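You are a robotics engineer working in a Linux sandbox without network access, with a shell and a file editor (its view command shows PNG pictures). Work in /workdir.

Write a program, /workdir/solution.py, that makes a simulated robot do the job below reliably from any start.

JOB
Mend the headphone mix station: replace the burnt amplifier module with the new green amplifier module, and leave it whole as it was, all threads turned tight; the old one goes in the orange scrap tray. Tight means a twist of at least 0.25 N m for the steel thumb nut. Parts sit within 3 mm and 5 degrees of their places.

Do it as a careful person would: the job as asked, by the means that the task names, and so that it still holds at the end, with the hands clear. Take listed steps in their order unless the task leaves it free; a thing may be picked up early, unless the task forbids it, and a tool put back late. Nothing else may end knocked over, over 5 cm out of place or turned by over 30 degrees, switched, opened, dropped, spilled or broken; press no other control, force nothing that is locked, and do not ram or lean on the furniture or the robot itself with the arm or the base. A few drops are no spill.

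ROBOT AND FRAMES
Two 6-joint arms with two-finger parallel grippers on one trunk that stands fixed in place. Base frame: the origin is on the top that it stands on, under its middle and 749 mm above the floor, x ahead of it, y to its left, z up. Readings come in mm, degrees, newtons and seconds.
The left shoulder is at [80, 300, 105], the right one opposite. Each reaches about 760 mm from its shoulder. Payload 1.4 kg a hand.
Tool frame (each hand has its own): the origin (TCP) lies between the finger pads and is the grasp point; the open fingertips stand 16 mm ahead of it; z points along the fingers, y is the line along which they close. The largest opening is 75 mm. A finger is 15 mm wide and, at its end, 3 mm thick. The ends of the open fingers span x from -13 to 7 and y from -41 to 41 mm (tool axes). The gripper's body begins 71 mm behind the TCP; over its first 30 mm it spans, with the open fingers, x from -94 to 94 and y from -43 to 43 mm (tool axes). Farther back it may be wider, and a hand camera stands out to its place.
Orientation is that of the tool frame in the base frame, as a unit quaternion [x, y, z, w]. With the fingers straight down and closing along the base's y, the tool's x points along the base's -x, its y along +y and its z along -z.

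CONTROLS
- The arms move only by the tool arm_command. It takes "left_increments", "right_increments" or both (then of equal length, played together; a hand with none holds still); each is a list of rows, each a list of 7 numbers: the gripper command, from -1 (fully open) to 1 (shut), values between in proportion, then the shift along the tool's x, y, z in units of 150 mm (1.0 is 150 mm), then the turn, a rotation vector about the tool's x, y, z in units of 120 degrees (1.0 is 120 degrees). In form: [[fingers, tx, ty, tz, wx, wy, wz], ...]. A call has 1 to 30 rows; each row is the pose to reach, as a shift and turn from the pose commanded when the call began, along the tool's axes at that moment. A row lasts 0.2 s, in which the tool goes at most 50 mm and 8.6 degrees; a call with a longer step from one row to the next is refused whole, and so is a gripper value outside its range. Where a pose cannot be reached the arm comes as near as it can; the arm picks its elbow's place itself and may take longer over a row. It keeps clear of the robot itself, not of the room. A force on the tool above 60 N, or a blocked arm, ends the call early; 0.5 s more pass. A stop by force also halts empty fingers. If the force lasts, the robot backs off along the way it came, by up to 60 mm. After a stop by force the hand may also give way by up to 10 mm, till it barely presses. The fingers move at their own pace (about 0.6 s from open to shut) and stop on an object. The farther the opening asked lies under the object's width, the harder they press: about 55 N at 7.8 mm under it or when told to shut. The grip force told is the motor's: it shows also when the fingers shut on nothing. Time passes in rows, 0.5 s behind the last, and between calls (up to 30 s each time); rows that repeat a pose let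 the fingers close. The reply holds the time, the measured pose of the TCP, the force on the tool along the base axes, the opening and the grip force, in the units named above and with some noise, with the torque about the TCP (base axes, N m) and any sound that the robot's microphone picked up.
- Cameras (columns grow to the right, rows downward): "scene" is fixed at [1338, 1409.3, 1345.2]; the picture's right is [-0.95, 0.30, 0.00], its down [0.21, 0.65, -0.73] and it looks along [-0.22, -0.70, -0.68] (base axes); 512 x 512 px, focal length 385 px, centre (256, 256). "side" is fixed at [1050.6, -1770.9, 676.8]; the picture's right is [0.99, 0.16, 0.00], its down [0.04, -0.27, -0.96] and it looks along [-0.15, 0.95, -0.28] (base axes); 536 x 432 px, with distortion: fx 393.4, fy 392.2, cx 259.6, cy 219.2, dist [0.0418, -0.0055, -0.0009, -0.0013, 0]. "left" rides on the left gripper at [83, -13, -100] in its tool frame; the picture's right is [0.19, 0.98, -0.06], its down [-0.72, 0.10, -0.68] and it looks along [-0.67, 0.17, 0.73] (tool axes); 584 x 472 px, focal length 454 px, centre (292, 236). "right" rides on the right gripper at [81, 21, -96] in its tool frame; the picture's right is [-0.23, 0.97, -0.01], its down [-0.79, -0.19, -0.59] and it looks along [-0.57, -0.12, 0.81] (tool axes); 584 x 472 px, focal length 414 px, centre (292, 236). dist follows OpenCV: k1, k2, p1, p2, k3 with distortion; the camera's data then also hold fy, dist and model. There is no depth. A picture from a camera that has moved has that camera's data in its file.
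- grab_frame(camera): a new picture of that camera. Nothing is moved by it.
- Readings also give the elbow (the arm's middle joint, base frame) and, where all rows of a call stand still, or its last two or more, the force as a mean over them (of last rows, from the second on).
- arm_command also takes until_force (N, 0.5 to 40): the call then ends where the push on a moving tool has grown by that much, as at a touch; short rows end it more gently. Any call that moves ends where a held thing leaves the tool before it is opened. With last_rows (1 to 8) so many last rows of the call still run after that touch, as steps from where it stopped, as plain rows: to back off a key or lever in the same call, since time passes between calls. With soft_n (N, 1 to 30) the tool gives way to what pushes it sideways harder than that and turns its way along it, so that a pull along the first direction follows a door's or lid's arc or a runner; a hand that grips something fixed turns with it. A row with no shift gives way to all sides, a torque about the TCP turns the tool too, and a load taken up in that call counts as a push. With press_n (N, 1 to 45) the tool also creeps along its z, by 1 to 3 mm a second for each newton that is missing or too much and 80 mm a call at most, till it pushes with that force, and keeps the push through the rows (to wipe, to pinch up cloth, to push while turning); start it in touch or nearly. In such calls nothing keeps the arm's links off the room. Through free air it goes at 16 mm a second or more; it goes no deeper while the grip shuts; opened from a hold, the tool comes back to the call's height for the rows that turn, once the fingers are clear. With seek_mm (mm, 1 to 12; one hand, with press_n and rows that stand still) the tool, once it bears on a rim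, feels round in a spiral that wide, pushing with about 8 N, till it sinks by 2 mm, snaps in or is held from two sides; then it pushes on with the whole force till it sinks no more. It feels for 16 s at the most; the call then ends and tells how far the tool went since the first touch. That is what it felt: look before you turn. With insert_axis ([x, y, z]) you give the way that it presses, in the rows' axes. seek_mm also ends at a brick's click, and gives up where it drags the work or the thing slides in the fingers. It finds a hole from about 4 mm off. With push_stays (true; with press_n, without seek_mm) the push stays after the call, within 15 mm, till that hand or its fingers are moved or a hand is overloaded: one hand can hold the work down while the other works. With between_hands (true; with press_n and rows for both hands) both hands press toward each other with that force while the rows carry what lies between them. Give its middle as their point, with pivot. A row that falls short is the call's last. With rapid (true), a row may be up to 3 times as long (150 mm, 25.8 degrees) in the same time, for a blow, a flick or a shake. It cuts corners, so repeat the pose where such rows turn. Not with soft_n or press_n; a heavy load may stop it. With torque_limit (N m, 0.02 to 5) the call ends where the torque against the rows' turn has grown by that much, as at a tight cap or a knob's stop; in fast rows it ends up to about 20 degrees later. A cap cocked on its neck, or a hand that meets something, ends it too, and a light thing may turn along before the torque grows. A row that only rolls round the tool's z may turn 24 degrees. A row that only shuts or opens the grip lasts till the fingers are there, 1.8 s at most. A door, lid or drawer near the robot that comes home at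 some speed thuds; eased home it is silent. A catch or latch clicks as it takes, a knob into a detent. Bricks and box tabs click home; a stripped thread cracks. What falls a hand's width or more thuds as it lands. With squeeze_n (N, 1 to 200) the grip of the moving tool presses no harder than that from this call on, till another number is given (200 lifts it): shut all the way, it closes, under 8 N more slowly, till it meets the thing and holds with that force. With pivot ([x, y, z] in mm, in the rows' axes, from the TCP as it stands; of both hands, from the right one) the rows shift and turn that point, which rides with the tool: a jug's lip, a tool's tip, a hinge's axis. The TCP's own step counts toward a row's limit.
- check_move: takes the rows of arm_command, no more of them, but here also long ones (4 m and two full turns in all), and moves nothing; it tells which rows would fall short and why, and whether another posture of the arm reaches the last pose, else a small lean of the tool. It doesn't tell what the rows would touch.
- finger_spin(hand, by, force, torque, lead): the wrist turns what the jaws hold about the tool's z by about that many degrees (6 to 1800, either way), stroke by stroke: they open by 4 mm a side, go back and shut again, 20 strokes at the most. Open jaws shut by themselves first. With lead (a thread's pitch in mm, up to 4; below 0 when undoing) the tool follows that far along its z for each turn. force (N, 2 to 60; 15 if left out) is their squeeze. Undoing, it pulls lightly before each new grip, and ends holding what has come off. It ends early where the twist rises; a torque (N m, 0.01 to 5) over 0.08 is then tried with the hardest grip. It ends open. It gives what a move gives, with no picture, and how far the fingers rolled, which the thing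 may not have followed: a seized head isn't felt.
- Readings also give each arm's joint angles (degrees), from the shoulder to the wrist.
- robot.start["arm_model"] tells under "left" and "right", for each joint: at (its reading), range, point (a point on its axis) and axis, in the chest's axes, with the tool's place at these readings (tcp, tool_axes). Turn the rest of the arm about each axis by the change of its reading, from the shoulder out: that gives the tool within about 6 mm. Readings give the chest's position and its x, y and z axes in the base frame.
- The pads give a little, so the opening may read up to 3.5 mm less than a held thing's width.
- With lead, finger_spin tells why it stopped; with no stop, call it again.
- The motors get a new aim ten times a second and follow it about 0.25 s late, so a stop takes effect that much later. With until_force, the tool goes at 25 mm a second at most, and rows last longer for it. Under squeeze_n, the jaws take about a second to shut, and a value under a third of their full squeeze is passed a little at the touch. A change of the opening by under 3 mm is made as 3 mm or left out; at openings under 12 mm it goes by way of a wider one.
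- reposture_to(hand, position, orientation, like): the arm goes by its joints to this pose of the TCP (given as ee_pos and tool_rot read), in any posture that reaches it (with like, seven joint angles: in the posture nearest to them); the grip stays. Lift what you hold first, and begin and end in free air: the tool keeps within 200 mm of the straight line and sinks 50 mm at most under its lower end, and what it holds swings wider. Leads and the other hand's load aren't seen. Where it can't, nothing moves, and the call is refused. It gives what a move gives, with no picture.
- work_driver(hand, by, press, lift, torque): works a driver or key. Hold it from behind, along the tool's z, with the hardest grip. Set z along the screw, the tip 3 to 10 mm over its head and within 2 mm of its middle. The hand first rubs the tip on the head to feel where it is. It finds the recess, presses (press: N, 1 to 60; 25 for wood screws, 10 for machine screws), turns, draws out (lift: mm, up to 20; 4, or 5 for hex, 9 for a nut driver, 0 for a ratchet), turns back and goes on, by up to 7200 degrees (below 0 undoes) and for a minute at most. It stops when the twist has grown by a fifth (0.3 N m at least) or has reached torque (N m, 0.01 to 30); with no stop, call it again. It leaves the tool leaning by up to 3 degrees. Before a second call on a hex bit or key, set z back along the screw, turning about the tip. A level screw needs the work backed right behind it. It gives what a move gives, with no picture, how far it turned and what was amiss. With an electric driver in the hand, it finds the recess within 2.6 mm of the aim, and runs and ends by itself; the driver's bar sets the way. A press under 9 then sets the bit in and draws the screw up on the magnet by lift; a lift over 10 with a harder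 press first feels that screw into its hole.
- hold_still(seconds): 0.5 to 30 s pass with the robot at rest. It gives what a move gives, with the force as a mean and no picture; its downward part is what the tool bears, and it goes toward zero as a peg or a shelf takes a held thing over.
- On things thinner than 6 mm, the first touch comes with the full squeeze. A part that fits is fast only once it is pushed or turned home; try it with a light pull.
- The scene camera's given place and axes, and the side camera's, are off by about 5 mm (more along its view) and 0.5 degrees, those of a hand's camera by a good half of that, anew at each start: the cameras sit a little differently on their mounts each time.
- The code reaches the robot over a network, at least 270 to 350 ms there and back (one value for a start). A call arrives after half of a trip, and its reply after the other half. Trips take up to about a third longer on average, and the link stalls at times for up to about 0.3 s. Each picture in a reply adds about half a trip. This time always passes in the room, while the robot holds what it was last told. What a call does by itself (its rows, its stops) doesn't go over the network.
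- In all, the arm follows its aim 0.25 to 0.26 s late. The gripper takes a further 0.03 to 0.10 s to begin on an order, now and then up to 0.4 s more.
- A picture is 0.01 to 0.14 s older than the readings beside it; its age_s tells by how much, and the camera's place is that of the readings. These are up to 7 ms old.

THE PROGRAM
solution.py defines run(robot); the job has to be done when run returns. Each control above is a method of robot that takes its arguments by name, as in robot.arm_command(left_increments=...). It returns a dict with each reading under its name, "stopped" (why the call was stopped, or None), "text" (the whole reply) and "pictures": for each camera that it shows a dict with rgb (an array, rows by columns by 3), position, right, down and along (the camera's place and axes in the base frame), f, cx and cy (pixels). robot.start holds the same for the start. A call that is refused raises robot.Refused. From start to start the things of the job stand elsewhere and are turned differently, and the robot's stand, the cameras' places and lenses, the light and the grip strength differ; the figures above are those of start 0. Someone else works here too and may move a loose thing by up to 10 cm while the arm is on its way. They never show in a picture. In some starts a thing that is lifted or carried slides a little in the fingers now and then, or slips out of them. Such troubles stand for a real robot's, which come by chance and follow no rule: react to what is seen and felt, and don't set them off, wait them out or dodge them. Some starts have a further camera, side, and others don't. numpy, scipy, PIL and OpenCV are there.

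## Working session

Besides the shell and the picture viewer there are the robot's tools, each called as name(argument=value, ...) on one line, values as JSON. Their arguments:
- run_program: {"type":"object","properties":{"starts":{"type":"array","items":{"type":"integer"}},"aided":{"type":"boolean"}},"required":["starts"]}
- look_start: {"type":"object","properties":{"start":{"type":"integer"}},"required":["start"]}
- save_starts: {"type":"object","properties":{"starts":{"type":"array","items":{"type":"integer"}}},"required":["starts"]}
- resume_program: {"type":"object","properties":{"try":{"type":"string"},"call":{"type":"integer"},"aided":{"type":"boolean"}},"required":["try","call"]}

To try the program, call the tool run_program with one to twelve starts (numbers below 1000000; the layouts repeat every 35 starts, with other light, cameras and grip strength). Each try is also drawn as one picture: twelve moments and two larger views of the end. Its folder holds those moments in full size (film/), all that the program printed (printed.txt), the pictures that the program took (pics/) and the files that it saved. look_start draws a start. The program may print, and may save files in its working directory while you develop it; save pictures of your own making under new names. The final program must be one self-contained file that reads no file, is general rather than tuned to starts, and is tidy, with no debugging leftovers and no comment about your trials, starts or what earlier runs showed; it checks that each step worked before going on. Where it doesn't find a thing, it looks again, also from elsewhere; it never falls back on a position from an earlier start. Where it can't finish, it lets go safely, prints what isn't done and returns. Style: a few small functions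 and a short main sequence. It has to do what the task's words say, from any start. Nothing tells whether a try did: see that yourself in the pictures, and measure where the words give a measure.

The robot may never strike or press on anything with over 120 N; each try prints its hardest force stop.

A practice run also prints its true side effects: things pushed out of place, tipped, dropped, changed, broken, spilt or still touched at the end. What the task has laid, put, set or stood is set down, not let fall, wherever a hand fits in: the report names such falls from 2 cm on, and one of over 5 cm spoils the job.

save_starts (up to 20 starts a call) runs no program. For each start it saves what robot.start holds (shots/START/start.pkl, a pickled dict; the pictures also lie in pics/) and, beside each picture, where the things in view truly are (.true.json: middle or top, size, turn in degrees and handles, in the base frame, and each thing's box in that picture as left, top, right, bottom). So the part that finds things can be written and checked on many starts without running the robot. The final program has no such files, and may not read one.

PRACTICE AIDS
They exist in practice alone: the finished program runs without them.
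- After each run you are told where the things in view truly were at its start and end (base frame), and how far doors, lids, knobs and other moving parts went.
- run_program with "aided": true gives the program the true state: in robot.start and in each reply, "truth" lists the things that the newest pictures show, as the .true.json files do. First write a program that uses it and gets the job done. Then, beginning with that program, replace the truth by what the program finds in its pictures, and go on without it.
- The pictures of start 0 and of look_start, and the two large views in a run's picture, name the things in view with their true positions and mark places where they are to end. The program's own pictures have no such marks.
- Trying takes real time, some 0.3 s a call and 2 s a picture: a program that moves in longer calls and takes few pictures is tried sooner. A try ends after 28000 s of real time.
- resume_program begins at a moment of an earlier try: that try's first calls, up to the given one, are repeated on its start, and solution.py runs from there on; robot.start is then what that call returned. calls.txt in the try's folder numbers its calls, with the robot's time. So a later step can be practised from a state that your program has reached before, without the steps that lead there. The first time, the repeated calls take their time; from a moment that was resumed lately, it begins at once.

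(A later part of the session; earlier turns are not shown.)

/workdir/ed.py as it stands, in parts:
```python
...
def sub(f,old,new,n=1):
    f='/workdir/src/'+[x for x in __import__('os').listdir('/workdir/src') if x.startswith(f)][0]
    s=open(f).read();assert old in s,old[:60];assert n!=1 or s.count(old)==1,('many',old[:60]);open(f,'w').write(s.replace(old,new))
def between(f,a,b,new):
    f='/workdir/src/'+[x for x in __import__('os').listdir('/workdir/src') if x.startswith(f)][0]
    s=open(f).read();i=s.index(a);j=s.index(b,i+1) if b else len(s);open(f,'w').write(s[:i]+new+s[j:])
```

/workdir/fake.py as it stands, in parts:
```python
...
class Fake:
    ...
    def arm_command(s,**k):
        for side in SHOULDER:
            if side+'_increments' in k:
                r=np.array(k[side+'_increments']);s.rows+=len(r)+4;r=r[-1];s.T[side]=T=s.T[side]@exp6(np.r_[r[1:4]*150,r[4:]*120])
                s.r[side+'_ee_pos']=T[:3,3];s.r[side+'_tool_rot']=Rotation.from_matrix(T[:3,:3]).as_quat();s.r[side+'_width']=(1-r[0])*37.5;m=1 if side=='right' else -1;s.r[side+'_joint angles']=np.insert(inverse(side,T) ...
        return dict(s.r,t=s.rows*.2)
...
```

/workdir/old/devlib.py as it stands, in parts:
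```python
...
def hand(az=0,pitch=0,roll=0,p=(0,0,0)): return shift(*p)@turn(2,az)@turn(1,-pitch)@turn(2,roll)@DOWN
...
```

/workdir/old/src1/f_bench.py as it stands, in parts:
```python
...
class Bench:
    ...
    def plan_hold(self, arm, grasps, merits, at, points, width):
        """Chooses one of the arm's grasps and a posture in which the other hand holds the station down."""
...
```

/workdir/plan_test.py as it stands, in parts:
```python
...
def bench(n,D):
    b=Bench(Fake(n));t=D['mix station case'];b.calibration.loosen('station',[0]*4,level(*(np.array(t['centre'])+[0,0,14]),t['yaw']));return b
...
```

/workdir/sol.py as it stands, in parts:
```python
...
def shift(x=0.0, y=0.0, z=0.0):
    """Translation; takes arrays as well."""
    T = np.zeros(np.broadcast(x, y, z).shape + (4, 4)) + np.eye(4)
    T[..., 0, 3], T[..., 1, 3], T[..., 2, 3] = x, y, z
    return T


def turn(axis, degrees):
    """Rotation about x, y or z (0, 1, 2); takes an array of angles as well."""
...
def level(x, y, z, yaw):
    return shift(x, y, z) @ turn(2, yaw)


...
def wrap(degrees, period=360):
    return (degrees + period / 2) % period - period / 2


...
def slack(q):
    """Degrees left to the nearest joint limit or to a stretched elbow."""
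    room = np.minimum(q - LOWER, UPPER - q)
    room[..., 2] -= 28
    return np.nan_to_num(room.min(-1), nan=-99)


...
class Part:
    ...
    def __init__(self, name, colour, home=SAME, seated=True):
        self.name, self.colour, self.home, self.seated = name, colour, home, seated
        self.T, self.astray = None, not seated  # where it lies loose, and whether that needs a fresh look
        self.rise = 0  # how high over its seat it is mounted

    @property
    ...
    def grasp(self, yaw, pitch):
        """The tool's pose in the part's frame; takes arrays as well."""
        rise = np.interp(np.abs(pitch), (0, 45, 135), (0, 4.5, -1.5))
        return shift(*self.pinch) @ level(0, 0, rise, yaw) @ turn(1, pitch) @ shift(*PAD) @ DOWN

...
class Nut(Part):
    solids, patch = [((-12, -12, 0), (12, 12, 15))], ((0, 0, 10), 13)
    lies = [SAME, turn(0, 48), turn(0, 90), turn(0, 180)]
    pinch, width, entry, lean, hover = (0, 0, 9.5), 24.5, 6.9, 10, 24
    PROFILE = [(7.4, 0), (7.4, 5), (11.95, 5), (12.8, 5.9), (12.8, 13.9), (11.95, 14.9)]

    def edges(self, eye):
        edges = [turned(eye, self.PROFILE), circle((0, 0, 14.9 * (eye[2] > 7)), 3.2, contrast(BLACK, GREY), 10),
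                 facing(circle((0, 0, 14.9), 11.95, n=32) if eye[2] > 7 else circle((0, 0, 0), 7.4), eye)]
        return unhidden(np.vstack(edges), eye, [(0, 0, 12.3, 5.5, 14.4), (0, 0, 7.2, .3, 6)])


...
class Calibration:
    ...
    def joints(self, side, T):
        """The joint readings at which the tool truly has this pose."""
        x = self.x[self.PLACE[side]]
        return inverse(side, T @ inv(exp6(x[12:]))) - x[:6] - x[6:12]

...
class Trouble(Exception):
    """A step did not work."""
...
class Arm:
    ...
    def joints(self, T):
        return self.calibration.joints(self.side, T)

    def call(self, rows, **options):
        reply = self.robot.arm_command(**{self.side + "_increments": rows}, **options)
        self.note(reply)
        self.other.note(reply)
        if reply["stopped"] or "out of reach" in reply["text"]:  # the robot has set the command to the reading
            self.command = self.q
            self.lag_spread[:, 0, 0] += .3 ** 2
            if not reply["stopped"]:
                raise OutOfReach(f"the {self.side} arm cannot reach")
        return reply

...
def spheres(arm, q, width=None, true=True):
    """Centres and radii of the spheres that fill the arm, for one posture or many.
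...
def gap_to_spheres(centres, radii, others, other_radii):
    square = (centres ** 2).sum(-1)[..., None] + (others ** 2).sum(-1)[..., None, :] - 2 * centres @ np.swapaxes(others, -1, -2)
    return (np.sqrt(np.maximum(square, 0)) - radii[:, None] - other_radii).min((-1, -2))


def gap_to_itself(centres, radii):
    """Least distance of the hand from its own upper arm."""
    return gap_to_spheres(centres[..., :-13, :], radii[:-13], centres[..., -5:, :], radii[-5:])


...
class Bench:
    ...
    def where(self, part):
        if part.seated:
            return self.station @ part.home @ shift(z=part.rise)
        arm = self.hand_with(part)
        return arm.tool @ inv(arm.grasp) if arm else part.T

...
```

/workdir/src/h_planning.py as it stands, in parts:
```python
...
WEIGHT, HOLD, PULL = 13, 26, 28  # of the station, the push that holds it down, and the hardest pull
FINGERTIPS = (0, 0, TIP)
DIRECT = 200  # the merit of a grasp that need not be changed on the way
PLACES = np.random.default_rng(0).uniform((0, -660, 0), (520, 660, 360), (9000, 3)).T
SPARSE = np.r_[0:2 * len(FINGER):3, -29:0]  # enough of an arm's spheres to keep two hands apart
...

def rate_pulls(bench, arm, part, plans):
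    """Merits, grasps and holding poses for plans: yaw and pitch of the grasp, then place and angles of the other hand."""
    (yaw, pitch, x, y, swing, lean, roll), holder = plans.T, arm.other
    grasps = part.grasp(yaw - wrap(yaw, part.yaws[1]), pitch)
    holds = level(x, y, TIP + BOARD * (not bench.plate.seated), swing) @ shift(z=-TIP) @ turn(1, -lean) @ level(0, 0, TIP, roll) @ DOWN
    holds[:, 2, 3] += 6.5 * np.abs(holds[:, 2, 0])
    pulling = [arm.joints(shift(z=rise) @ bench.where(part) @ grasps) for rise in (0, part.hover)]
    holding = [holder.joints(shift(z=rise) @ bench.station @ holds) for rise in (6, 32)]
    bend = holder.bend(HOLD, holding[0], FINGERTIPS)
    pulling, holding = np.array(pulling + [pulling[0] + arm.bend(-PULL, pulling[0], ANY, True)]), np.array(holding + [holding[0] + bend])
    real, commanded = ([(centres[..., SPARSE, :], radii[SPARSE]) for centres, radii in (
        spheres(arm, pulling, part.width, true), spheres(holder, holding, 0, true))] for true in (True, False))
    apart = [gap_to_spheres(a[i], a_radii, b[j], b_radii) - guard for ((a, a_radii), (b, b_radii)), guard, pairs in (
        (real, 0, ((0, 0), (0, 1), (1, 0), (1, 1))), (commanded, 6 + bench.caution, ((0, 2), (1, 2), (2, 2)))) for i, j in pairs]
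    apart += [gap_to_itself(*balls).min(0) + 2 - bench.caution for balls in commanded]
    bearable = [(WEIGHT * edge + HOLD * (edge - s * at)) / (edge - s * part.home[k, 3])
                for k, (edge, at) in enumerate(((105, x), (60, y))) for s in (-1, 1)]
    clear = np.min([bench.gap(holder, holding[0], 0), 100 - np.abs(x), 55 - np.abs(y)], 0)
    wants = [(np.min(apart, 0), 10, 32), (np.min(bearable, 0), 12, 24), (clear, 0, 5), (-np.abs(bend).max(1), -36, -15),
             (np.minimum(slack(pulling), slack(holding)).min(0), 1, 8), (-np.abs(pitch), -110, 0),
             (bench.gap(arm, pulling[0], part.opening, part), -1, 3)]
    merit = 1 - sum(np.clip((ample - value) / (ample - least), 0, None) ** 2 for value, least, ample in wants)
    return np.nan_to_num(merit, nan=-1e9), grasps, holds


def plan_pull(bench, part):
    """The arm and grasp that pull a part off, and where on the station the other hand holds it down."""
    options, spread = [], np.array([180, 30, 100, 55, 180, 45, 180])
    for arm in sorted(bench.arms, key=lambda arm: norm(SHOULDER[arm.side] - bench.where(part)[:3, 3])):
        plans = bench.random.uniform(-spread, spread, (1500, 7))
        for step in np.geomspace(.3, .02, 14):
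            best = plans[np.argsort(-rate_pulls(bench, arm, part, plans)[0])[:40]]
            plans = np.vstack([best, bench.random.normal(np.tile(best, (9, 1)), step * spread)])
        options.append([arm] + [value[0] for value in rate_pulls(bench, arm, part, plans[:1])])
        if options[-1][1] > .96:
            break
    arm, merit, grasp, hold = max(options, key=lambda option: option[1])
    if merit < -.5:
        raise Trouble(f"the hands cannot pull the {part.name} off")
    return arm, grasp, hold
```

```bash
cd /workdir && for s in 3 9 2; do echo "#### $s"; awk '/== on/,/== nut/' runs/044_start$s/log.txt | grep -E '^(== on|touched|came|[0-9]+ Mz|[0-9]+ [12][089][0-9][0-9] Mz|[0-9]+ 2[0-9]+ Mz|back|seat| *!)' | awk '/^[0-9]+ Mz/{if($1<6||$1%9==0)print;next} /^back/{if($2%3==2)print;next} {print}' | cut -c1-110; done
```

```text
#### 3
== on
touched F[-2.3 -1.1  1.6] w24.2 seat[-0.11  0.08  5.95 -0.1  -0.06  0.03]
seat [5.17 3.4 ]
0 210 Mz 0.02 j6 99.31 lag 0.55 grip 28 w 24.0 5.733333333333334
4 1050 Mz 0.08 j6 99.40 lag 1.00 grip 39 w 25.0 3.4000000000000012
8 1890 Mz 0.02 j6 99.70 lag 0.52 grip 31 w 24.2 1.0666666666666673
   ! 184 ['stopped in row 15 (right hand): the torque grew by the amount asked; the commanded pose is now the 
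9 2100 Mz -0.07 j6 -54.00 lag -0.06 grip 28 w 24.0 0.48333333333333395
0 Mz 0.15 j6 -53.80 lag 1.24 grip 59 w 23.9
1 Mz 0.31 j6 -53.50 lag 2.44 grip 59 w 23.9
2 Mz 0.28 j6 -52.50 lag 2.93 grip 59 w 23.9
back 2 Mz -0.22 j6 -53.30 lag -1.59 grip 59 w 23.8
back 5 Mz -0.23 j6 -55.31 lag -1.99 grip 59 w 23.8
back 8 Mz -0.20 j6 -57.70 lag -2.00 grip 58 w 23.6
back 11 Mz -0.27 j6 -60.00 lag -2.10 grip 58 w 23.5
seat [0.27 3.37]
== on
touched F[-0.7 -3.2  2.8] w23.5 seat[-0.08 -0.09  6.15  0.46 -0.06  0.17]
seat [5.37 7.24]
0 210 Mz 0.10 j6 97.10 lag 0.85 grip 38 w 24.8 5.733333333333334
4 1050 Mz 0.03 j6 97.30 lag 1.06 grip 38 w 24.6 3.4000000000000012
8 1890 Mz 0.05 j6 97.80 lag 0.82 grip 27 w 23.6 1.0666666666666673
   ! 330 ['stopped in row 15 (right hand): the torque grew by the amount asked; the commanded pose is now the 
9 2100 Mz -0.02 j6 -55.20 lag -0.04 grip 39 w 24.9 0.48333333333333395
0 Mz 0.10 j6 -55.10 lag 1.36 grip 60 w 24.9
1 Mz 0.31 j6 -54.90 lag 2.66 grip 60 w 24.9
2 Mz 0.32 j6 -53.90 lag 3.16 grip 60 w 24.9
3 Mz 0.26 j6 -51.80 lag 2.56 grip 60 w 24.9
4 Mz 0.28 j6 -50.69 lag 2.95 grip 60 w 24.9
5 Mz 0.26 j6 -49.10 lag 2.86 grip 60 w 24.9
9 Mz 0.27 j6 -43.60 lag 3.36 grip 60 w 24.9
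18 Mz 0.28 j6 -29.70 lag 2.96 grip 60 w 24.9
27 Mz 0.23 j6 -15.70 lag 2.46 grip 60 w 24.9
36 Mz 0.27 j6 -2.20 lag 2.46 grip 60 w 25.0
45 Mz 0.69 j6 7.80 lag 5.96 grip 60 w 25.0
54 Mz 1.08 j6 19.29 lag 7.97 grip 60 w 25.1
back 2 Mz 0.01 j6 24.61 lag -1.02 grip 60 w 25.2
back 5 Mz -0.14 j6 23.20 lag -2.01 grip 60 w 25.2
back 8 Mz -0.28 j6 21.80 lag -3.01 grip 60 w 25.2
back 11 Mz -0.30 j6 19.50 lag -3.11 grip 60 w 25.2
seat [ 3.87 -2.91]
#### 9
== on
touched F[-2.8 -4.1  0.1] w23.8 seat[ 0.05 -0.21  5.77 -0.25 -0.68 -0.08]
seat [5.12 3.02]
0 210 Mz 0.06 j6 98.51 lag 0.79 grip 35 w 24.6 5.733333333333334
4 1050 Mz 0.07 j6 98.70 lag 0.56 grip 43 w 24.9 3.4000000000000012
8 1890 Mz 0.09 j6 98.80 lag 0.51 grip 29 w 23.5 1.0666666666666673
   ! 174 ['stopped in row 16 (right hand): the torque grew by the amount asked; the commanded pose is now the 
9 2100 Mz -0.04 j6 -54.40 lag 0.01 grip 49 w 24.9 0.48333333333333395
0 Mz 0.13 j6 -54.29 lag 1.40 grip 49 w 24.9
1 Mz 0.13 j6 -54.20 lag 2.81 grip 50 w 24.9
2 Mz 0.38 j6 -53.90 lag 4.01 grip 50 w 24.9
back 2 Mz -0.20 j6 -54.90 lag -1.40 grip 49 w 24.9
back 5 Mz -0.19 j6 -57.31 lag -1.39 grip 49 w 24.9
back 8 Mz -0.26 j6 -59.70 lag -1.39 grip 49 w 24.9
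back 11 Mz -0.15 j6 -62.10 lag -1.39 grip 49 w 24.9
seat [-0.15  1.45]
== on
touched F[-4.7 -0.6  2. ] w24.4 seat[ 0.25 -0.15  6.24 -0.44 -0.02  0.08]
seat [ 5.34 -2.34]
0 210 Mz 0.07 j6 99.00 lag -0.17 grip 39 w 23.8 5.733333333333334
4 1050 Mz 0.07 j6 98.10 lag 0.10 grip 44 w 24.9 3.4000000000000012
8 1890 Mz 0.07 j6 98.30 lag -0.25 grip 33 w 23.5 1.0666666666666673
   ! 319 ['stopped in row 14 (right hand): the torque grew by the amount asked; the commanded pose is now the 
9 2100 Mz -0.11 j6 -61.30 lag -1.40 grip 35 w 24.4 0.48333333333333395
0 Mz 0.04 j6 -61.19 lag -0.00 grip 59 w 24.4
1 Mz 0.14 j6 -61.10 lag 1.41 grip 59 w 24.4
2 Mz 0.21 j6 -60.70 lag 2.50 grip 59 w 24.4
3 Mz 0.25 j6 -59.40 lag 2.71 grip 60 w 24.4
4 Mz 0.29 j6 -58.10 lag 2.90 grip 59 w 24.4
5 Mz 0.30 j6 -56.80 lag 3.10 grip 59 w 24.4
9 Mz 0.37 j6 -51.59 lag 3.89 grip 59 w 24.4
18 Mz 0.54 j6 -39.30 lag 5.11 grip 59 w 24.6
27 Mz 0.79 j6 -25.71 lag 5.02 grip 59 w 24.6
36 Mz 0.56 j6 -13.10 lag 5.90 grip 60 w 24.9
45 Mz 0.69 j6 0.99 lag 5.31 grip 59 w 24.9
54 Mz 0.70 j6 13.79 lag 6.01 grip 59 w 24.9
back 2 Mz -0.15 j6 19.70 lag -2.11 grip 59 w 25.2
back 5 Mz -0.35 j6 19.09 lag -3.90 grip 59 w 25.2
back 8 Mz -0.51 j6 17.88 lag -5.09 grip 59 w 24.9
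back 11 Mz -0.55 j6 16.69 lag -6.31 grip 59 w 24.9
seat [-0.19 -9.39]
#### 2
== on
touched F[-1.  -1.1  2.7] w24.4 seat[0.3  0.25 5.46 0.68 0.18 0.03]
seat [5.28 3.96]
0 210 Mz 0.06 j6 99.01 lag 0.66 grip 35 w 24.8 5.733333333333334
4 1050 Mz 0.09 j6 99.01 lag 0.64 grip 23 w 23.7 3.4000000000000012
8 1890 Mz 0.07 j6 99.20 lag 0.49 grip 36 w 24.4 1.0666666666666673
   ! 173 ['stopped in row 17 (right hand): the torque grew by the amount asked; the commanded pose is now the 
9 2100 Mz -0.03 j6 -46.20 lag -0.03 grip 28 w 23.3 0.48333333333333395
0 Mz 0.09 j6 -46.00 lag 1.27 grip 56 w 22.9
1 Mz 0.17 j6 -45.70 lag 2.47 grip 55 w 22.9
2 Mz 0.22 j6 -44.90 lag 3.17 grip 56 w 22.9
back 2 Mz -0.18 j6 -45.70 lag -1.60 grip 55 w 22.9
back 5 Mz -0.18 j6 -48.10 lag -1.60 grip 55 w 22.9
back 8 Mz -0.16 j6 -49.80 lag -2.30 grip 55 w 22.9
back 11 Mz -0.19 j6 -52.31 lag -2.19 grip 55 w 22.9
seat [-0.   -1.05]
== on
touched F[-3.3  3.2  1.6] w24.8 seat[-0.04 -0.14  5.76  0.37 -0.53 -0.11]
seat [ 5.12 -5.67]
0 210 Mz 0.10 j6 100.29 lag 0.70 grip 27 w 23.3 5.733333333333334
4 1050 Mz 0.08 j6 100.81 lag 0.16 grip 34 w 24.4 3.4000000000000012
8 1890 Mz 0.01 j6 100.61 lag 0.43 grip 28 w 23.3 1.0666666666666673
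   ! 324 ['stopped in row 18 (left hand): the torque grew by the amount asked; the commanded pose is now the m
9 2100 Mz -0.09 j6 -45.29 lag 0.49 grip 34 w 24.8 0.48333333333333395
0 Mz 0.08 j6 -45.10 lag 1.80 grip 56 w 24.4
1 Mz 0.20 j6 -45.00 lag 3.20 grip 56 w 24.4
2 Mz 0.25 j6 -44.00 lag 3.70 grip 56 w 24.4
3 Mz 0.28 j6 -42.70 lag 3.90 grip 56 w 24.4
4 Mz 0.43 j6 -41.10 lag 3.80 grip 56 w 24.4
5 Mz 0.32 j6 -40.09 lag 4.29 grip 56 w 24.4
9 Mz 0.50 j6 -34.79 lag 4.99 grip 58 w 24.8
18 Mz 0.25 j6 -20.40 lag 4.10 grip 58 w 24.8
27 Mz 0.01 j6 -5.80 lag 3.00 grip 50 w 23.3
36 Mz 0.48 j6 4.70 lag 6.00 grip 50 w 23.3
45 Mz 0.58 j6 18.10 lag 6.10 grip 49 w 23.3
54 Mz 0.74 j6 30.91 lag 6.79 grip 50 w 23.7
back 2 Mz 0.03 j6 37.10 lag -1.00 grip 49 w 23.3
back 5 Mz -0.12 j6 35.10 lag -1.41 grip 48 w 22.9
back 8 Mz -0.27 j6 33.60 lag -2.31 grip 47 w 22.9
back 11 Mz -0.34 j6 32.10 lag -3.21 grip 48 w 22.9
seat [-0.02 -5.46]
```

```bash
cd /workdir && for s in 3 9 2; do echo "### $s"; tail -105 runs/044_start$s/log.txt | awk '/^[0-9]+ Mz/{l=$0} /sight/{match($0,/moved.*/); print l, $1,$4, substr($0,RSTART)}' | cut -c1-130; done; tail -12 runs/044_start3/log.txt | cut -c1-150
```

```text
### 3
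 328 0.89/156 moved [ 0.24 -0.13 -0.05]
 331 0.88/181 moved [ 0.05 -0.1  -0.01]
2 Mz 0.32 j6 -53.90 lag 3.16 grip 60 w 24.9 336 0.87/178 moved [ 0.04  0.07 -0.01]
5 Mz 0.26 j6 -49.10 lag 2.86 grip 60 w 24.9 340 0.89/182 moved [-1.77  9.87 -3.98]
8 Mz 0.39 j6 -44.70 lag 2.96 grip 60 w 24.9 344 0.89/184 moved [-1.78  8.64 -3.47]
11 Mz 0.29 j6 -40.50 lag 3.26 grip 60 w 24.9 348 0.90/188 moved [-2.62  8.92 -3.84]
14 Mz 0.27 j6 -35.90 lag 3.16 grip 60 w 24.9 352 0.90/188 moved [-2.24  9.68 -4.05]
17 Mz 0.26 j6 -31.11 lag 2.87 grip 60 w 24.9 356 0.91/193 moved [-3.17  9.95 -4.5 ]
20 Mz 0.33 j6 -26.80 lag 3.06 grip 60 w 24.9 360 0.92/197 moved [-1.85  9.35 -3.76]
23 Mz 0.26 j6 -21.70 lag 2.46 grip 60 w 24.9 364 0.94/204 moved [-2.19 10.93 -4.64]
26 Mz 0.28 j6 -17.50 lag 2.76 grip 60 w 24.9 368 0.93/202 moved [-1.32  8.97 -3.57]
29 Mz 0.27 j6 -12.71 lag 2.47 grip 60 w 24.9 372 0.92/202 moved [-2.5  10.64 -4.4 ]
32 Mz 0.31 j6 -8.50 lag 2.76 grip 60 w 25.0 376 0.93/204 moved [-1.53  9.33 -3.69]
35 Mz 0.26 j6 -3.91 lag 2.67 grip 60 w 25.0 380 0.92/202 moved [-2.25  9.85 -4.27]
38 Mz 0.49 j6 -0.91 lag 4.17 grip 60 w 25.0 384 0.91/199 moved [-1.1   5.48 -2.19]
41 Mz 0.59 j6 2.70 lag 5.06 grip 60 w 25.0 388 0.90/199 moved [0.12 0.82 0.15]
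44 Mz 0.59 j6 6.51 lag 5.75 grip 60 w 25.0 392 0.88/196 moved [0.19 1.81 0.28]
47 Mz 0.73 j6 10.29 lag 6.47 grip 60 w 25.0 396 0.89/201 moved [0.19 1.29 0.21]
50 Mz 0.83 j6 14.50 lag 6.76 grip 60 w 25.1 400 0.89/201 moved [0.32 1.76 0.4 ]
53 Mz 0.87 j6 17.90 lag 7.86 grip 60 w 25.1 404 0.90/200 moved [0.39 1.4  0.5 ]
56 Mz 1.06 j6 22.01 lag 8.25 grip 60 w 25.1 408 0.92/197 moved [0.53 2.   0.3 ]
59 Mz 1.05 j6 25.99 lag 8.77 grip 60 w 25.2 412 0.86/188 moved [0.37 1.55 0.34]
59 Mz 1.05 j6 25.99 lag 8.77 grip 60 w 25.2 414 0.89/194 moved [ 0.39 -1.46  0.99]
59 Mz 1.05 j6 25.99 lag 8.77 grip 60 w 25.2 430 0.75/178 moved [ 1.49 -4.11  4.8 ]
### 9
 318 0.86/185 moved [0.04 0.26 0.02]
 320 0.75/134 moved [ 0.04  0.3  -0.  ]
2 Mz 0.21 j6 -60.70 lag 2.50 grip 59 w 24.4 325 0.77/135 moved [-0.03  0.22 -0.01]
5 Mz 0.30 j6 -56.80 lag 3.10 grip 59 w 24.4 329 0.78/131 moved [-0.36 -1.1  -0.83]
8 Mz 0.37 j6 -52.89 lag 3.70 grip 59 w 24.4 333 0.74/123 moved [ 0.33 -1.58 -0.96]
11 Mz 0.53 j6 -48.80 lag 4.10 grip 59 w 24.4 337 0.77/126 moved [ 0.11 -1.52 -1.29]
14 Mz 0.53 j6 -44.60 lag 4.40 grip 59 w 24.4 341 0.79/125 moved [-0.84 -1.99 -1.16]
17 Mz 0.59 j6 -40.59 lag 4.89 grip 60 w 24.6 345 0.78/122 moved [-2.37 -2.36 -1.65]
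20 Mz 0.37 j6 -36.00 lag 4.80 grip 59 w 24.6 349 0.81/126 moved [-4.12 -0.7  -2.25]
23 Mz 0.47 j6 -31.80 lag 5.10 grip 59 w 24.6 353 0.78/121 moved [-4.57 -0.57 -1.97]
26 Mz 0.57 j6 -27.51 lag 5.31 grip 59 w 24.6 357 0.81/123 moved [-4.05 -0.79 -2.25]
29 Mz 0.54 j6 -23.10 lag 5.41 grip 58 w 24.6 361 0.79/117 moved [-3.7   0.12 -2.61]
32 Mz 0.50 j6 -18.59 lag 5.39 grip 59 w 24.6 365 0.79/115 moved [-4.68 -0.05 -2.73]
35 Mz 0.68 j6 -14.30 lag 5.61 grip 59 w 24.9 369 0.80/113 moved [-2.72 -2.12 -2.24]
38 Mz 0.55 j6 -9.70 lag 5.50 grip 59 w 24.9 373 0.78/111 moved [-5.11  1.08 -3.15]
41 Mz 0.57 j6 -4.71 lag 5.01 grip 59 w 24.9 377 0.80/109 moved [-5.98  1.4  -3.44]
44 Mz 0.70 j6 -1.90 lag 6.70 grip 59 w 24.9 381 0.80/107 moved [-1.68 -1.19 -1.15]
47 Mz 0.67 j6 3.81 lag 5.50 grip 59 w 24.9 385 0.77/99 moved [-7.91  1.69 -3.94]
50 Mz 0.69 j6 7.10 lag 6.70 grip 58 w 24.9 389 0.80/102 moved [-2.12 -0.58 -1.62]
53 Mz 0.71 j6 10.91 lag 7.40 grip 59 w 24.9 393 0.81/100 moved [-3.17 -0.95 -1.59]
56 Mz 0.77 j6 15.59 lag 7.21 grip 59 w 25.2 397 0.83/102 moved [-4.96  0.5  -2.44]
59 Mz 0.73 j6 19.99 lag 7.31 grip 59 w 25.2 401 0.82/97 moved [-5.89  2.92 -2.84]
59 Mz 0.73 j6 19.99 lag 7.31 grip 59 w 25.2 403 0.77/92 moved [ 1.37 -1.64  0.32]
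59 Mz 0.73 j6 19.99 lag 7.31 grip 59 w 25.2 419 0.82/122 moved [ 0.06  0.47 -0.04]
### 2
 323 0.85/112 moved [0.07 0.09 0.01]
 325 0.85/170 moved [ 0.17  0.19 -0.01]
2 Mz 0.25 j6 -44.00 lag 3.70 grip 56 w 24.4 330 0.82/164 moved [ 0.05  0.03 -0.01]
5 Mz 0.32 j6 -40.09 lag 4.29 grip 56 w 24.4 334 0.87/182 moved [ 0.02 -0.04 -0.01]
8 Mz 0.42 j6 -35.79 lag 4.49 grip 57 w 24.4 338 0.85/158 moved [-0.07 -0.14 -0.03]
11 Mz 0.44 j6 -31.60 lag 4.80 grip 57 w 24.8 342 0.86/168 moved [-0.14 -0.22 -0.04]
14 Mz 0.45 j6 -27.00 lag 4.70 grip 57 w 24.8 346 0.85/204 moved [ 0.16  0.02 -0.03]
17 Mz 0.30 j6 -21.90 lag 4.10 grip 57 w 24.8 350 0.83/192 moved [ 0.08 -0.05 -0.03]
20 Mz 0.18 j6 -17.10 lag 3.80 grip 57 w 24.8 354 0.80/188 moved [ 0.13 -0.01 -0.  ]
23 Mz 0.05 j6 -11.60 lag 2.80 grip 54 w 24.1 358 0.82/168 moved [ 0.02 -0.02  0.01]
26 Mz -0.03 j6 -7.09 lag 2.79 grip 51 w 23.7 362 0.85/167 moved [-0.05 -0.05 -0.01]
29 Mz 0.31 j6 -4.60 lag 4.80 grip 50 w 23.3 366 0.82/154 moved [ 0.16 -0.11 -0.1 ]
32 Mz 0.46 j6 -0.61 lag 5.30 grip 49 w 23.3 370 0.85/160 moved [ 1.8   0.81 -1.77]
35 Mz 0.48 j6 3.30 lag 5.90 grip 49 w 23.3 374 0.86/165 moved [ 1.73  0.83 -1.43]
38 Mz 0.48 j6 7.80 lag 5.90 grip 49 w 23.3 378 0.86/171 moved [ 2.46  1.24 -2.29]
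41 Mz 0.51 j6 12.30 lag 5.90 grip 50 w 23.3 382 0.87/176 moved [ 2.41  1.23 -2.3 ]
44 Mz 0.54 j6 16.90 lag 5.80 grip 50 w 23.3 386 0.84/177 moved [ 2.53  1.79 -2.63]
47 Mz 0.53 j6 21.50 lag 5.70 grip 50 w 23.7 390 0.86/196 moved [ 2.51  1.26 -2.35]
50 Mz 0.63 j6 25.90 lag 5.80 grip 50 w 23.7 394 0.87/200 moved [ 2.2   1.25 -2.26]
53 Mz 0.67 j6 30.01 lag 6.19 grip 50 w 23.7 398 0.85/187 moved [ 1.61  1.52 -1.83]
56 Mz 0.70 j6 34.31 lag 6.39 grip 51 w 23.7 402 0.90/171 moved [ 1.7   1.36 -2.11]
59 Mz 0.74 j6 38.50 lag 6.70 grip 51 w 23.7 406 0.87/174 moved [ 2.27  1.34 -2.05]
59 Mz 0.74 j6 38.50 lag 6.70 grip 51 w 23.7 408 0.89/169 moved [-0.24  0.82 -0.27]
59 Mz 0.74 j6 38.50 lag 6.70 grip 51 w 23.7 424 0.90/264 moved [-0.5   0.43 -0.15]
back 4 Mz -0.13 j6 23.31 lag -1.32 grip 60 w 25.2
back 5 Mz -0.14 j6 23.20 lag -2.01 grip 60 w 25.2
back 6 Mz -0.24 j6 23.10 lag -2.70 grip 60 w 25.2
back 7 Mz -0.38 j6 22.70 lag -3.11 grip 60 w 25.2
back 8 Mz -0.28 j6 21.80 lag -3.01 grip 60 w 25.2
back 9 Mz -0.26 j6 20.91 lag -2.91 grip 60 w 25.2
back 10 Mz -0.21 j6 19.99 lag -2.80 grip 60 w 25.2
back 11 Mz -0.30 j6 19.50 lag -3.11 grip 60 w 25.2
426 t916 > let_go  right
 430 sight right 0.75/178 [ 2.72 -7.62 -2.55 -2.64 -0.18  5.  ] moved [ 1.49 -4.11  4.8 ]
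430 seat_error  right right thumb nut = [ 3.87 -2.91]  
seat [ 3.87 -2.91]
```

```bash
cd /workdir && for r in 042_start3; do awk '/== 10 /,/== 11 /' runs/$r/log.txt | grep -E 'push |touch_down|seat_error|!' | cut -c1-170; awk '/== 14 /,/== 17 /' runs/$r/log.txt | grep -E '==|push |touch_down|seat_error|!' | sed -e 's/\[[^]]*\] = //' | cut -c1-170; done; ls -d runs/039* runs/04*; grep -l "== 14" runs/0[34]*/log.txt
```

```text
  456 touch_down  left 0 = (274.6 -157.2 9.6 y117.1 t0.0) F[-1.4  2.6  2.5] w29.1 seat[-0.22  0.55  6.03 -0.39  0.1   0.11] 
  457 push left 22 [-63.49  39.91  71.72  47.73  -3.59  -0.72] =  F[ 0.2  0.8 25.4] w29.1 seat[ 5.13  0.12  1.44 -0.69 -0.85 -0.11] 
  458 push left 0 [-63.49  39.91  71.72  47.73  -3.59  -0.72] =  F[ 1.5 -2.   5.1] w29.1 seat[-0.09  1.76  6.11 -0.14  0.37  0.02] 
  474 touch_down  left 1 = (274.6 -157.4 9.5 y117.1 t0.0) F[-1.9  4.8  0.9] w29.1 seat[ 0.04  0.53  5.94 -0.27  1.26 -0.15] 
  475 push left 22 [-63.42  39.52  72.35  47.14  -3.2   -0.46] =  F[-0.8  3.2 23.6] w29.1 seat[ 5.24 -0.3   0.99 -0.71  0.11 -0.33] 
  476 push left 0 [-63.42  39.52  72.35  47.14  -3.2   -0.46] =  F[-0.4  2.3  1.8] w29.0 seat[ 0.1   0.21  5.38  0.09  1.63 -0.06] 
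  489 touch_down  left 2 = (275.6 -156.8 9.5 y117.1 t0.0) F[-3.   2.9  1.8] w29.0 seat[ 0.58  0.18  5.12  0.12 -0.12  0.17] 
   ! 490 ['heard: snap']
  490 push left 22 [-63.04  40.95  69.64  49.86  -2.83  -0.73] =  F[-2.2  4.  21.8] w29.1 seat[ 5.13 -0.84 -1.62 -0.34 -1.19  0.16] 
  491 push left 0 [-63.04  40.95  69.64  49.86  -2.83  -0.73] =  F[-1.4  1.7  0.4] w29.1 seat[ 1.37  0.77  1.18  0.14 -0.14  0.23] 
 492 push left 32 [-63.04  40.95  69.64  49.86  -2.83  -0.73] =  F[-1.3  1.4 33.9] w29.1 seat[ 9.82 -0.6  -8.9  -0.53 -2.34 -0.07] 
 493 push left 0 [-63.04  40.95  69.64  49.86  -2.83  -0.73] =  F[ 1.6 -4.4  2.9] w29.1 seat[ 1.29  1.14  1.23  0.29 -0.01  0.03] 
 497 seat_error  left new module = [0.46 1.31]  
== 14 put the red knob back
  552 touch_down  right 0 = (361.8 -207.1 40.1 y117.0 t0.0) F[-0.5 -0.4  0.8] w20.0 seat[-0.03  0.38 12.16  0.52 -0.23 -0.01] 
  553 push right 22  F[-0.4 -0.6 23.7] w20.0 seat[ 2.33  2.83 -2.65  1.19 -0.86 -0.16] 
  554 push right 0  F[-0.9 -0.7  1. ] w20.0 seat[ 0.06  0.01  1.66  0.45 -0.21 -0.16] 
   ! 555 ['heard: snap']
 555 push right 32  F[-0.8 -0.1 28.1] w20.0 seat[ 1.84  5.2  -7.37  1.95 -1.08 -0.15] 
 556 push right 0  F[0.5 2.3 0.4] w20.0 seat[-0.29 -0.2   0.72  0.12 -0.36 -0.15] 
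 560 seat_error  right red knob = [-0.23 -0.66]  
== 15 put the yellow knob back
  587 touch_down  right 0 = (342.4 -169.6 40.0 y117.0 t0.0) F[-0.3 -0.4  1.1] w20.0 seat[-0.13  1.35 13.09 -0.02  0.1  -0.22] 
  588 push right 22  F[ 0.6  0.6 29.2] w20.0 seat[ 1.32  2.89  9.06 -0.72 -0.22 -0.06] 
  589 push right 0  F[-0.4  1.4  6.8] w20.0 seat[-0.84  1.14 12.87 -1.28  0.38 -0.21] 
  598 touch_down  right 1 = (342.4 -169.6 40.0 y117.0 t0.0) F[-4.3 -1.5 -1.3] w20.0 seat[-0.18  1.06 12.11  0.15 -0.16 -0.15] 
   ! 599 ['heard: snap']
  599 push right 22  F[ 2.   1.1 22.8] w20.0 seat[ 0.82 -0.68 -2.22  0.11 -0.27  0.01] 
  600 push right 0  F[3.7 2.3 1.2] w20.0 seat[-0.74 -0.16  0.47 -0.12 -0.04  0.01] 
 601 push right 32  F[ 2.   1.4 31.2] w20.0 seat[ 0.89  1.27 -5.6   0.56 -0.41 -0.15] 
 602 push right 0  F[1.5 3.1 1.1] w20.0 seat[-0.3  -0.82  0.19 -0.25 -0.16  0.01] 
 606 seat_error  right yellow knob = [0.74 1.66]  
runs/039_start2
runs/039_start3
runs/039_start5
runs/039_start9
runs/040_start5
runs/041_start5
runs/042_start3
runs/043_start3
runs/044_start2
runs/044_start3
runs/044_start9
runs/042_start3/log.txt
```

```bash
cd /workdir && cat ed.py && rm -rf old/src_ctx6 && cp -r src old/src_ctx6 && cat > /tmp/e1.py <<'EOF'
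import sys;sys.path.insert(0,'/workdir')
from ed import *
sub('c',"(0, 0, 9.5), 24.5, 6.9, 10, 24","(0, 0, 9.5), 24.5, 6, 10, 24")
sub('c',"        self.rise = 0  # how high over its seat it is mounted\n","        self.rise, self.clicked = 0, False  # how high over its seat it is mounted, and whether it was heard to snap in\n")
sub('e','''        reply = self.robot.arm_command(**{self.side + "_increments": rows}, **options)
''','''        try:
            reply = self.robot.arm_command(**{self.side + "_increments": rows}, **options)
        except self.robot.Refused as refusal:
            raise Trouble(f"a move of the {self.side} arm was refused: {refusal}") from refusal
''')
sub('h',"DIRECT = 200","SHORT_STROKE = 60  # of a nut, next to the hand that holds the station\nDIRECT = 200")
between('h','def rate_pulls','def plan_pull','''def rate_holds(bench, arm, part, plans):
    """Merits, grasps and holding poses for plans: yaw and pitch of the grasp, then place and angles of the other hand."""
    (yaw, pitch, x, y, swing, lean, roll), holder = plans.T, arm.other
    if part in bench.nuts:
        pitch, pull, spins = 0 * pitch, 0, np.linspace(0, SHORT_STROKE, 3)
        steadiness = (np.hypot(x - part.home[0, 3], y - part.home[1, 3]), 20, 130)
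    else:
        pull, spins = PULL, [0]
        steadiness = (np.min([(WEIGHT * edge + HOLD * (edge - s * at)) / (edge - s * part.home[k, 3])
                              for k, (edge, at) in enumerate(((105, x), (60, y))) for s in (-1, 1)], 0), 12, 24)
    grasps = part.grasp(yaw - wrap(yaw, part.yaws[1]), pitch)
    holds = level(x, y, TIP + BOARD * (not bench.plate.seated), swing) @ shift(z=-TIP) @ turn(1, -lean) @ level(0, 0, TIP, roll) @ DOWN
    holds[:, 2, 3] += 6.5 * np.abs(holds[:, 2, 0])
    working = [arm.joints(bench.where(part) @ level(0, 0, rise, spin) @ grasps) for spin in spins for rise in (0, part.hover)]
    holding = [holder.joints(shift(z=rise) @ bench.station @ holds) for rise in (6, 32)]
    bend = holder.bend(HOLD, holding[0], FINGERTIPS)
    working, holding = np.array(working + [working[0] + arm.bend(-pull, working[0], ANY, True)]), np.array(holding + [holding[0] + bend])
    real, commanded = ([(centres[..., SPARSE, :], radii[SPARSE]) for centres, radii in (
        spheres(arm, working, part.width, true), spheres(holder, holding, 0, true))] for true in (True, False))
    apart = [gap_to_spheres(a[i], a_radii, b[j], b_radii) - guard for ((a, a_radii), (b, b_radii)), guard, j in (
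        (real, 0, 0), (real, 0, 1), (commanded, 6 + bench.caution, 2)) for i in range(len(a) - (j < 2))]
    apart += [gap_to_itself(*balls).min(0) + 2 - bench.caution for balls in commanded]
    clear = np.min([bench.gap(holder, holding[0], 0), 100 - np.abs(x), 55 - np.abs(y)], 0)
    wants = [(np.min(apart, 0), 10, 32), steadiness, (clear, 0, 5), (-np.abs(bend).max(1), -36, -15),
             (slack(np.vstack([working, holding])).min(0), 1, 8), (-np.abs(pitch), -110, 0),
             (bench.gap(arm, working[:-1:2], part.opening, part).min(0), -1, 3)]
    merit = 1 - sum(np.clip((ample - value) / (ample - least), 0, None) ** 2 for value, least, ample in wants)
    return np.nan_to_num(merit, nan=-1e9), grasps, holds


''')
sub('h','def plan_pull(bench, part):\n    """The arm and grasp that pull a part off,','def plan_hold(bench, part):\n    """The arm and grasp that pull or twist a part,')
sub('h','rate_pulls','rate_holds',2)
sub('h','raise Trouble(f"the hands cannot pull the {part.name} off")','raise Trouble(f"there is no room for both hands at the {part.name}")')
EOF
python /tmp/e1.py; grep -n "def plan_hold" -A18 src/h_planning.py | head -5; grep -n "plan_pull\|def plan" src/*.py
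```

```text
"small editing helpers"
def sub(f,old,new,n=1):
    f='/workdir/src/'+[x for x in __import__('os').listdir('/workdir/src') if x.startswith(f)][0]
    s=open(f).read();assert old in s,old[:60];assert n!=1 or s.count(old)==1,('many',old[:60]);open(f,'w').write(s.replace(old,new))
def between(f,a,b,new):
    f='/workdir/src/'+[x for x in __import__('os').listdir('/workdir/src') if x.startswith(f)][0]
    s=open(f).read();i=s.index(a);j=s.index(b,i+1) if b else len(s);open(f,'w').write(s[:i]+new+s[j:])
131:def plan_hold(bench, part):
132-    """The arm and grasp that pull or twist a part, and where on the station the other hand holds it down."""
133-    options, spread = [], np.array([180, 30, 100, 55, 180, 45, 180])
134-    for arm in sorted(bench.arms, key=lambda arm: norm(SHOULDER[arm.side] - bench.where(part)[:3, 3])):
135-        plans = bench.random.uniform(-spread, spread, (1500, 7))
src/h_planning.py:51:def plan_spot(bench, arm, part, grasp):
src/h_planning.py:64:def plan_pick(bench, part):
src/h_planning.py:76:def plan_lift(bench):
src/h_planning.py:87:def plan_turning(bench, nut, arms):
src/h_planning.py:131:def plan_hold(bench, part):
src/i_handling.py:111:    arm, grasp, hold = plan_pull(bench, part)
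```

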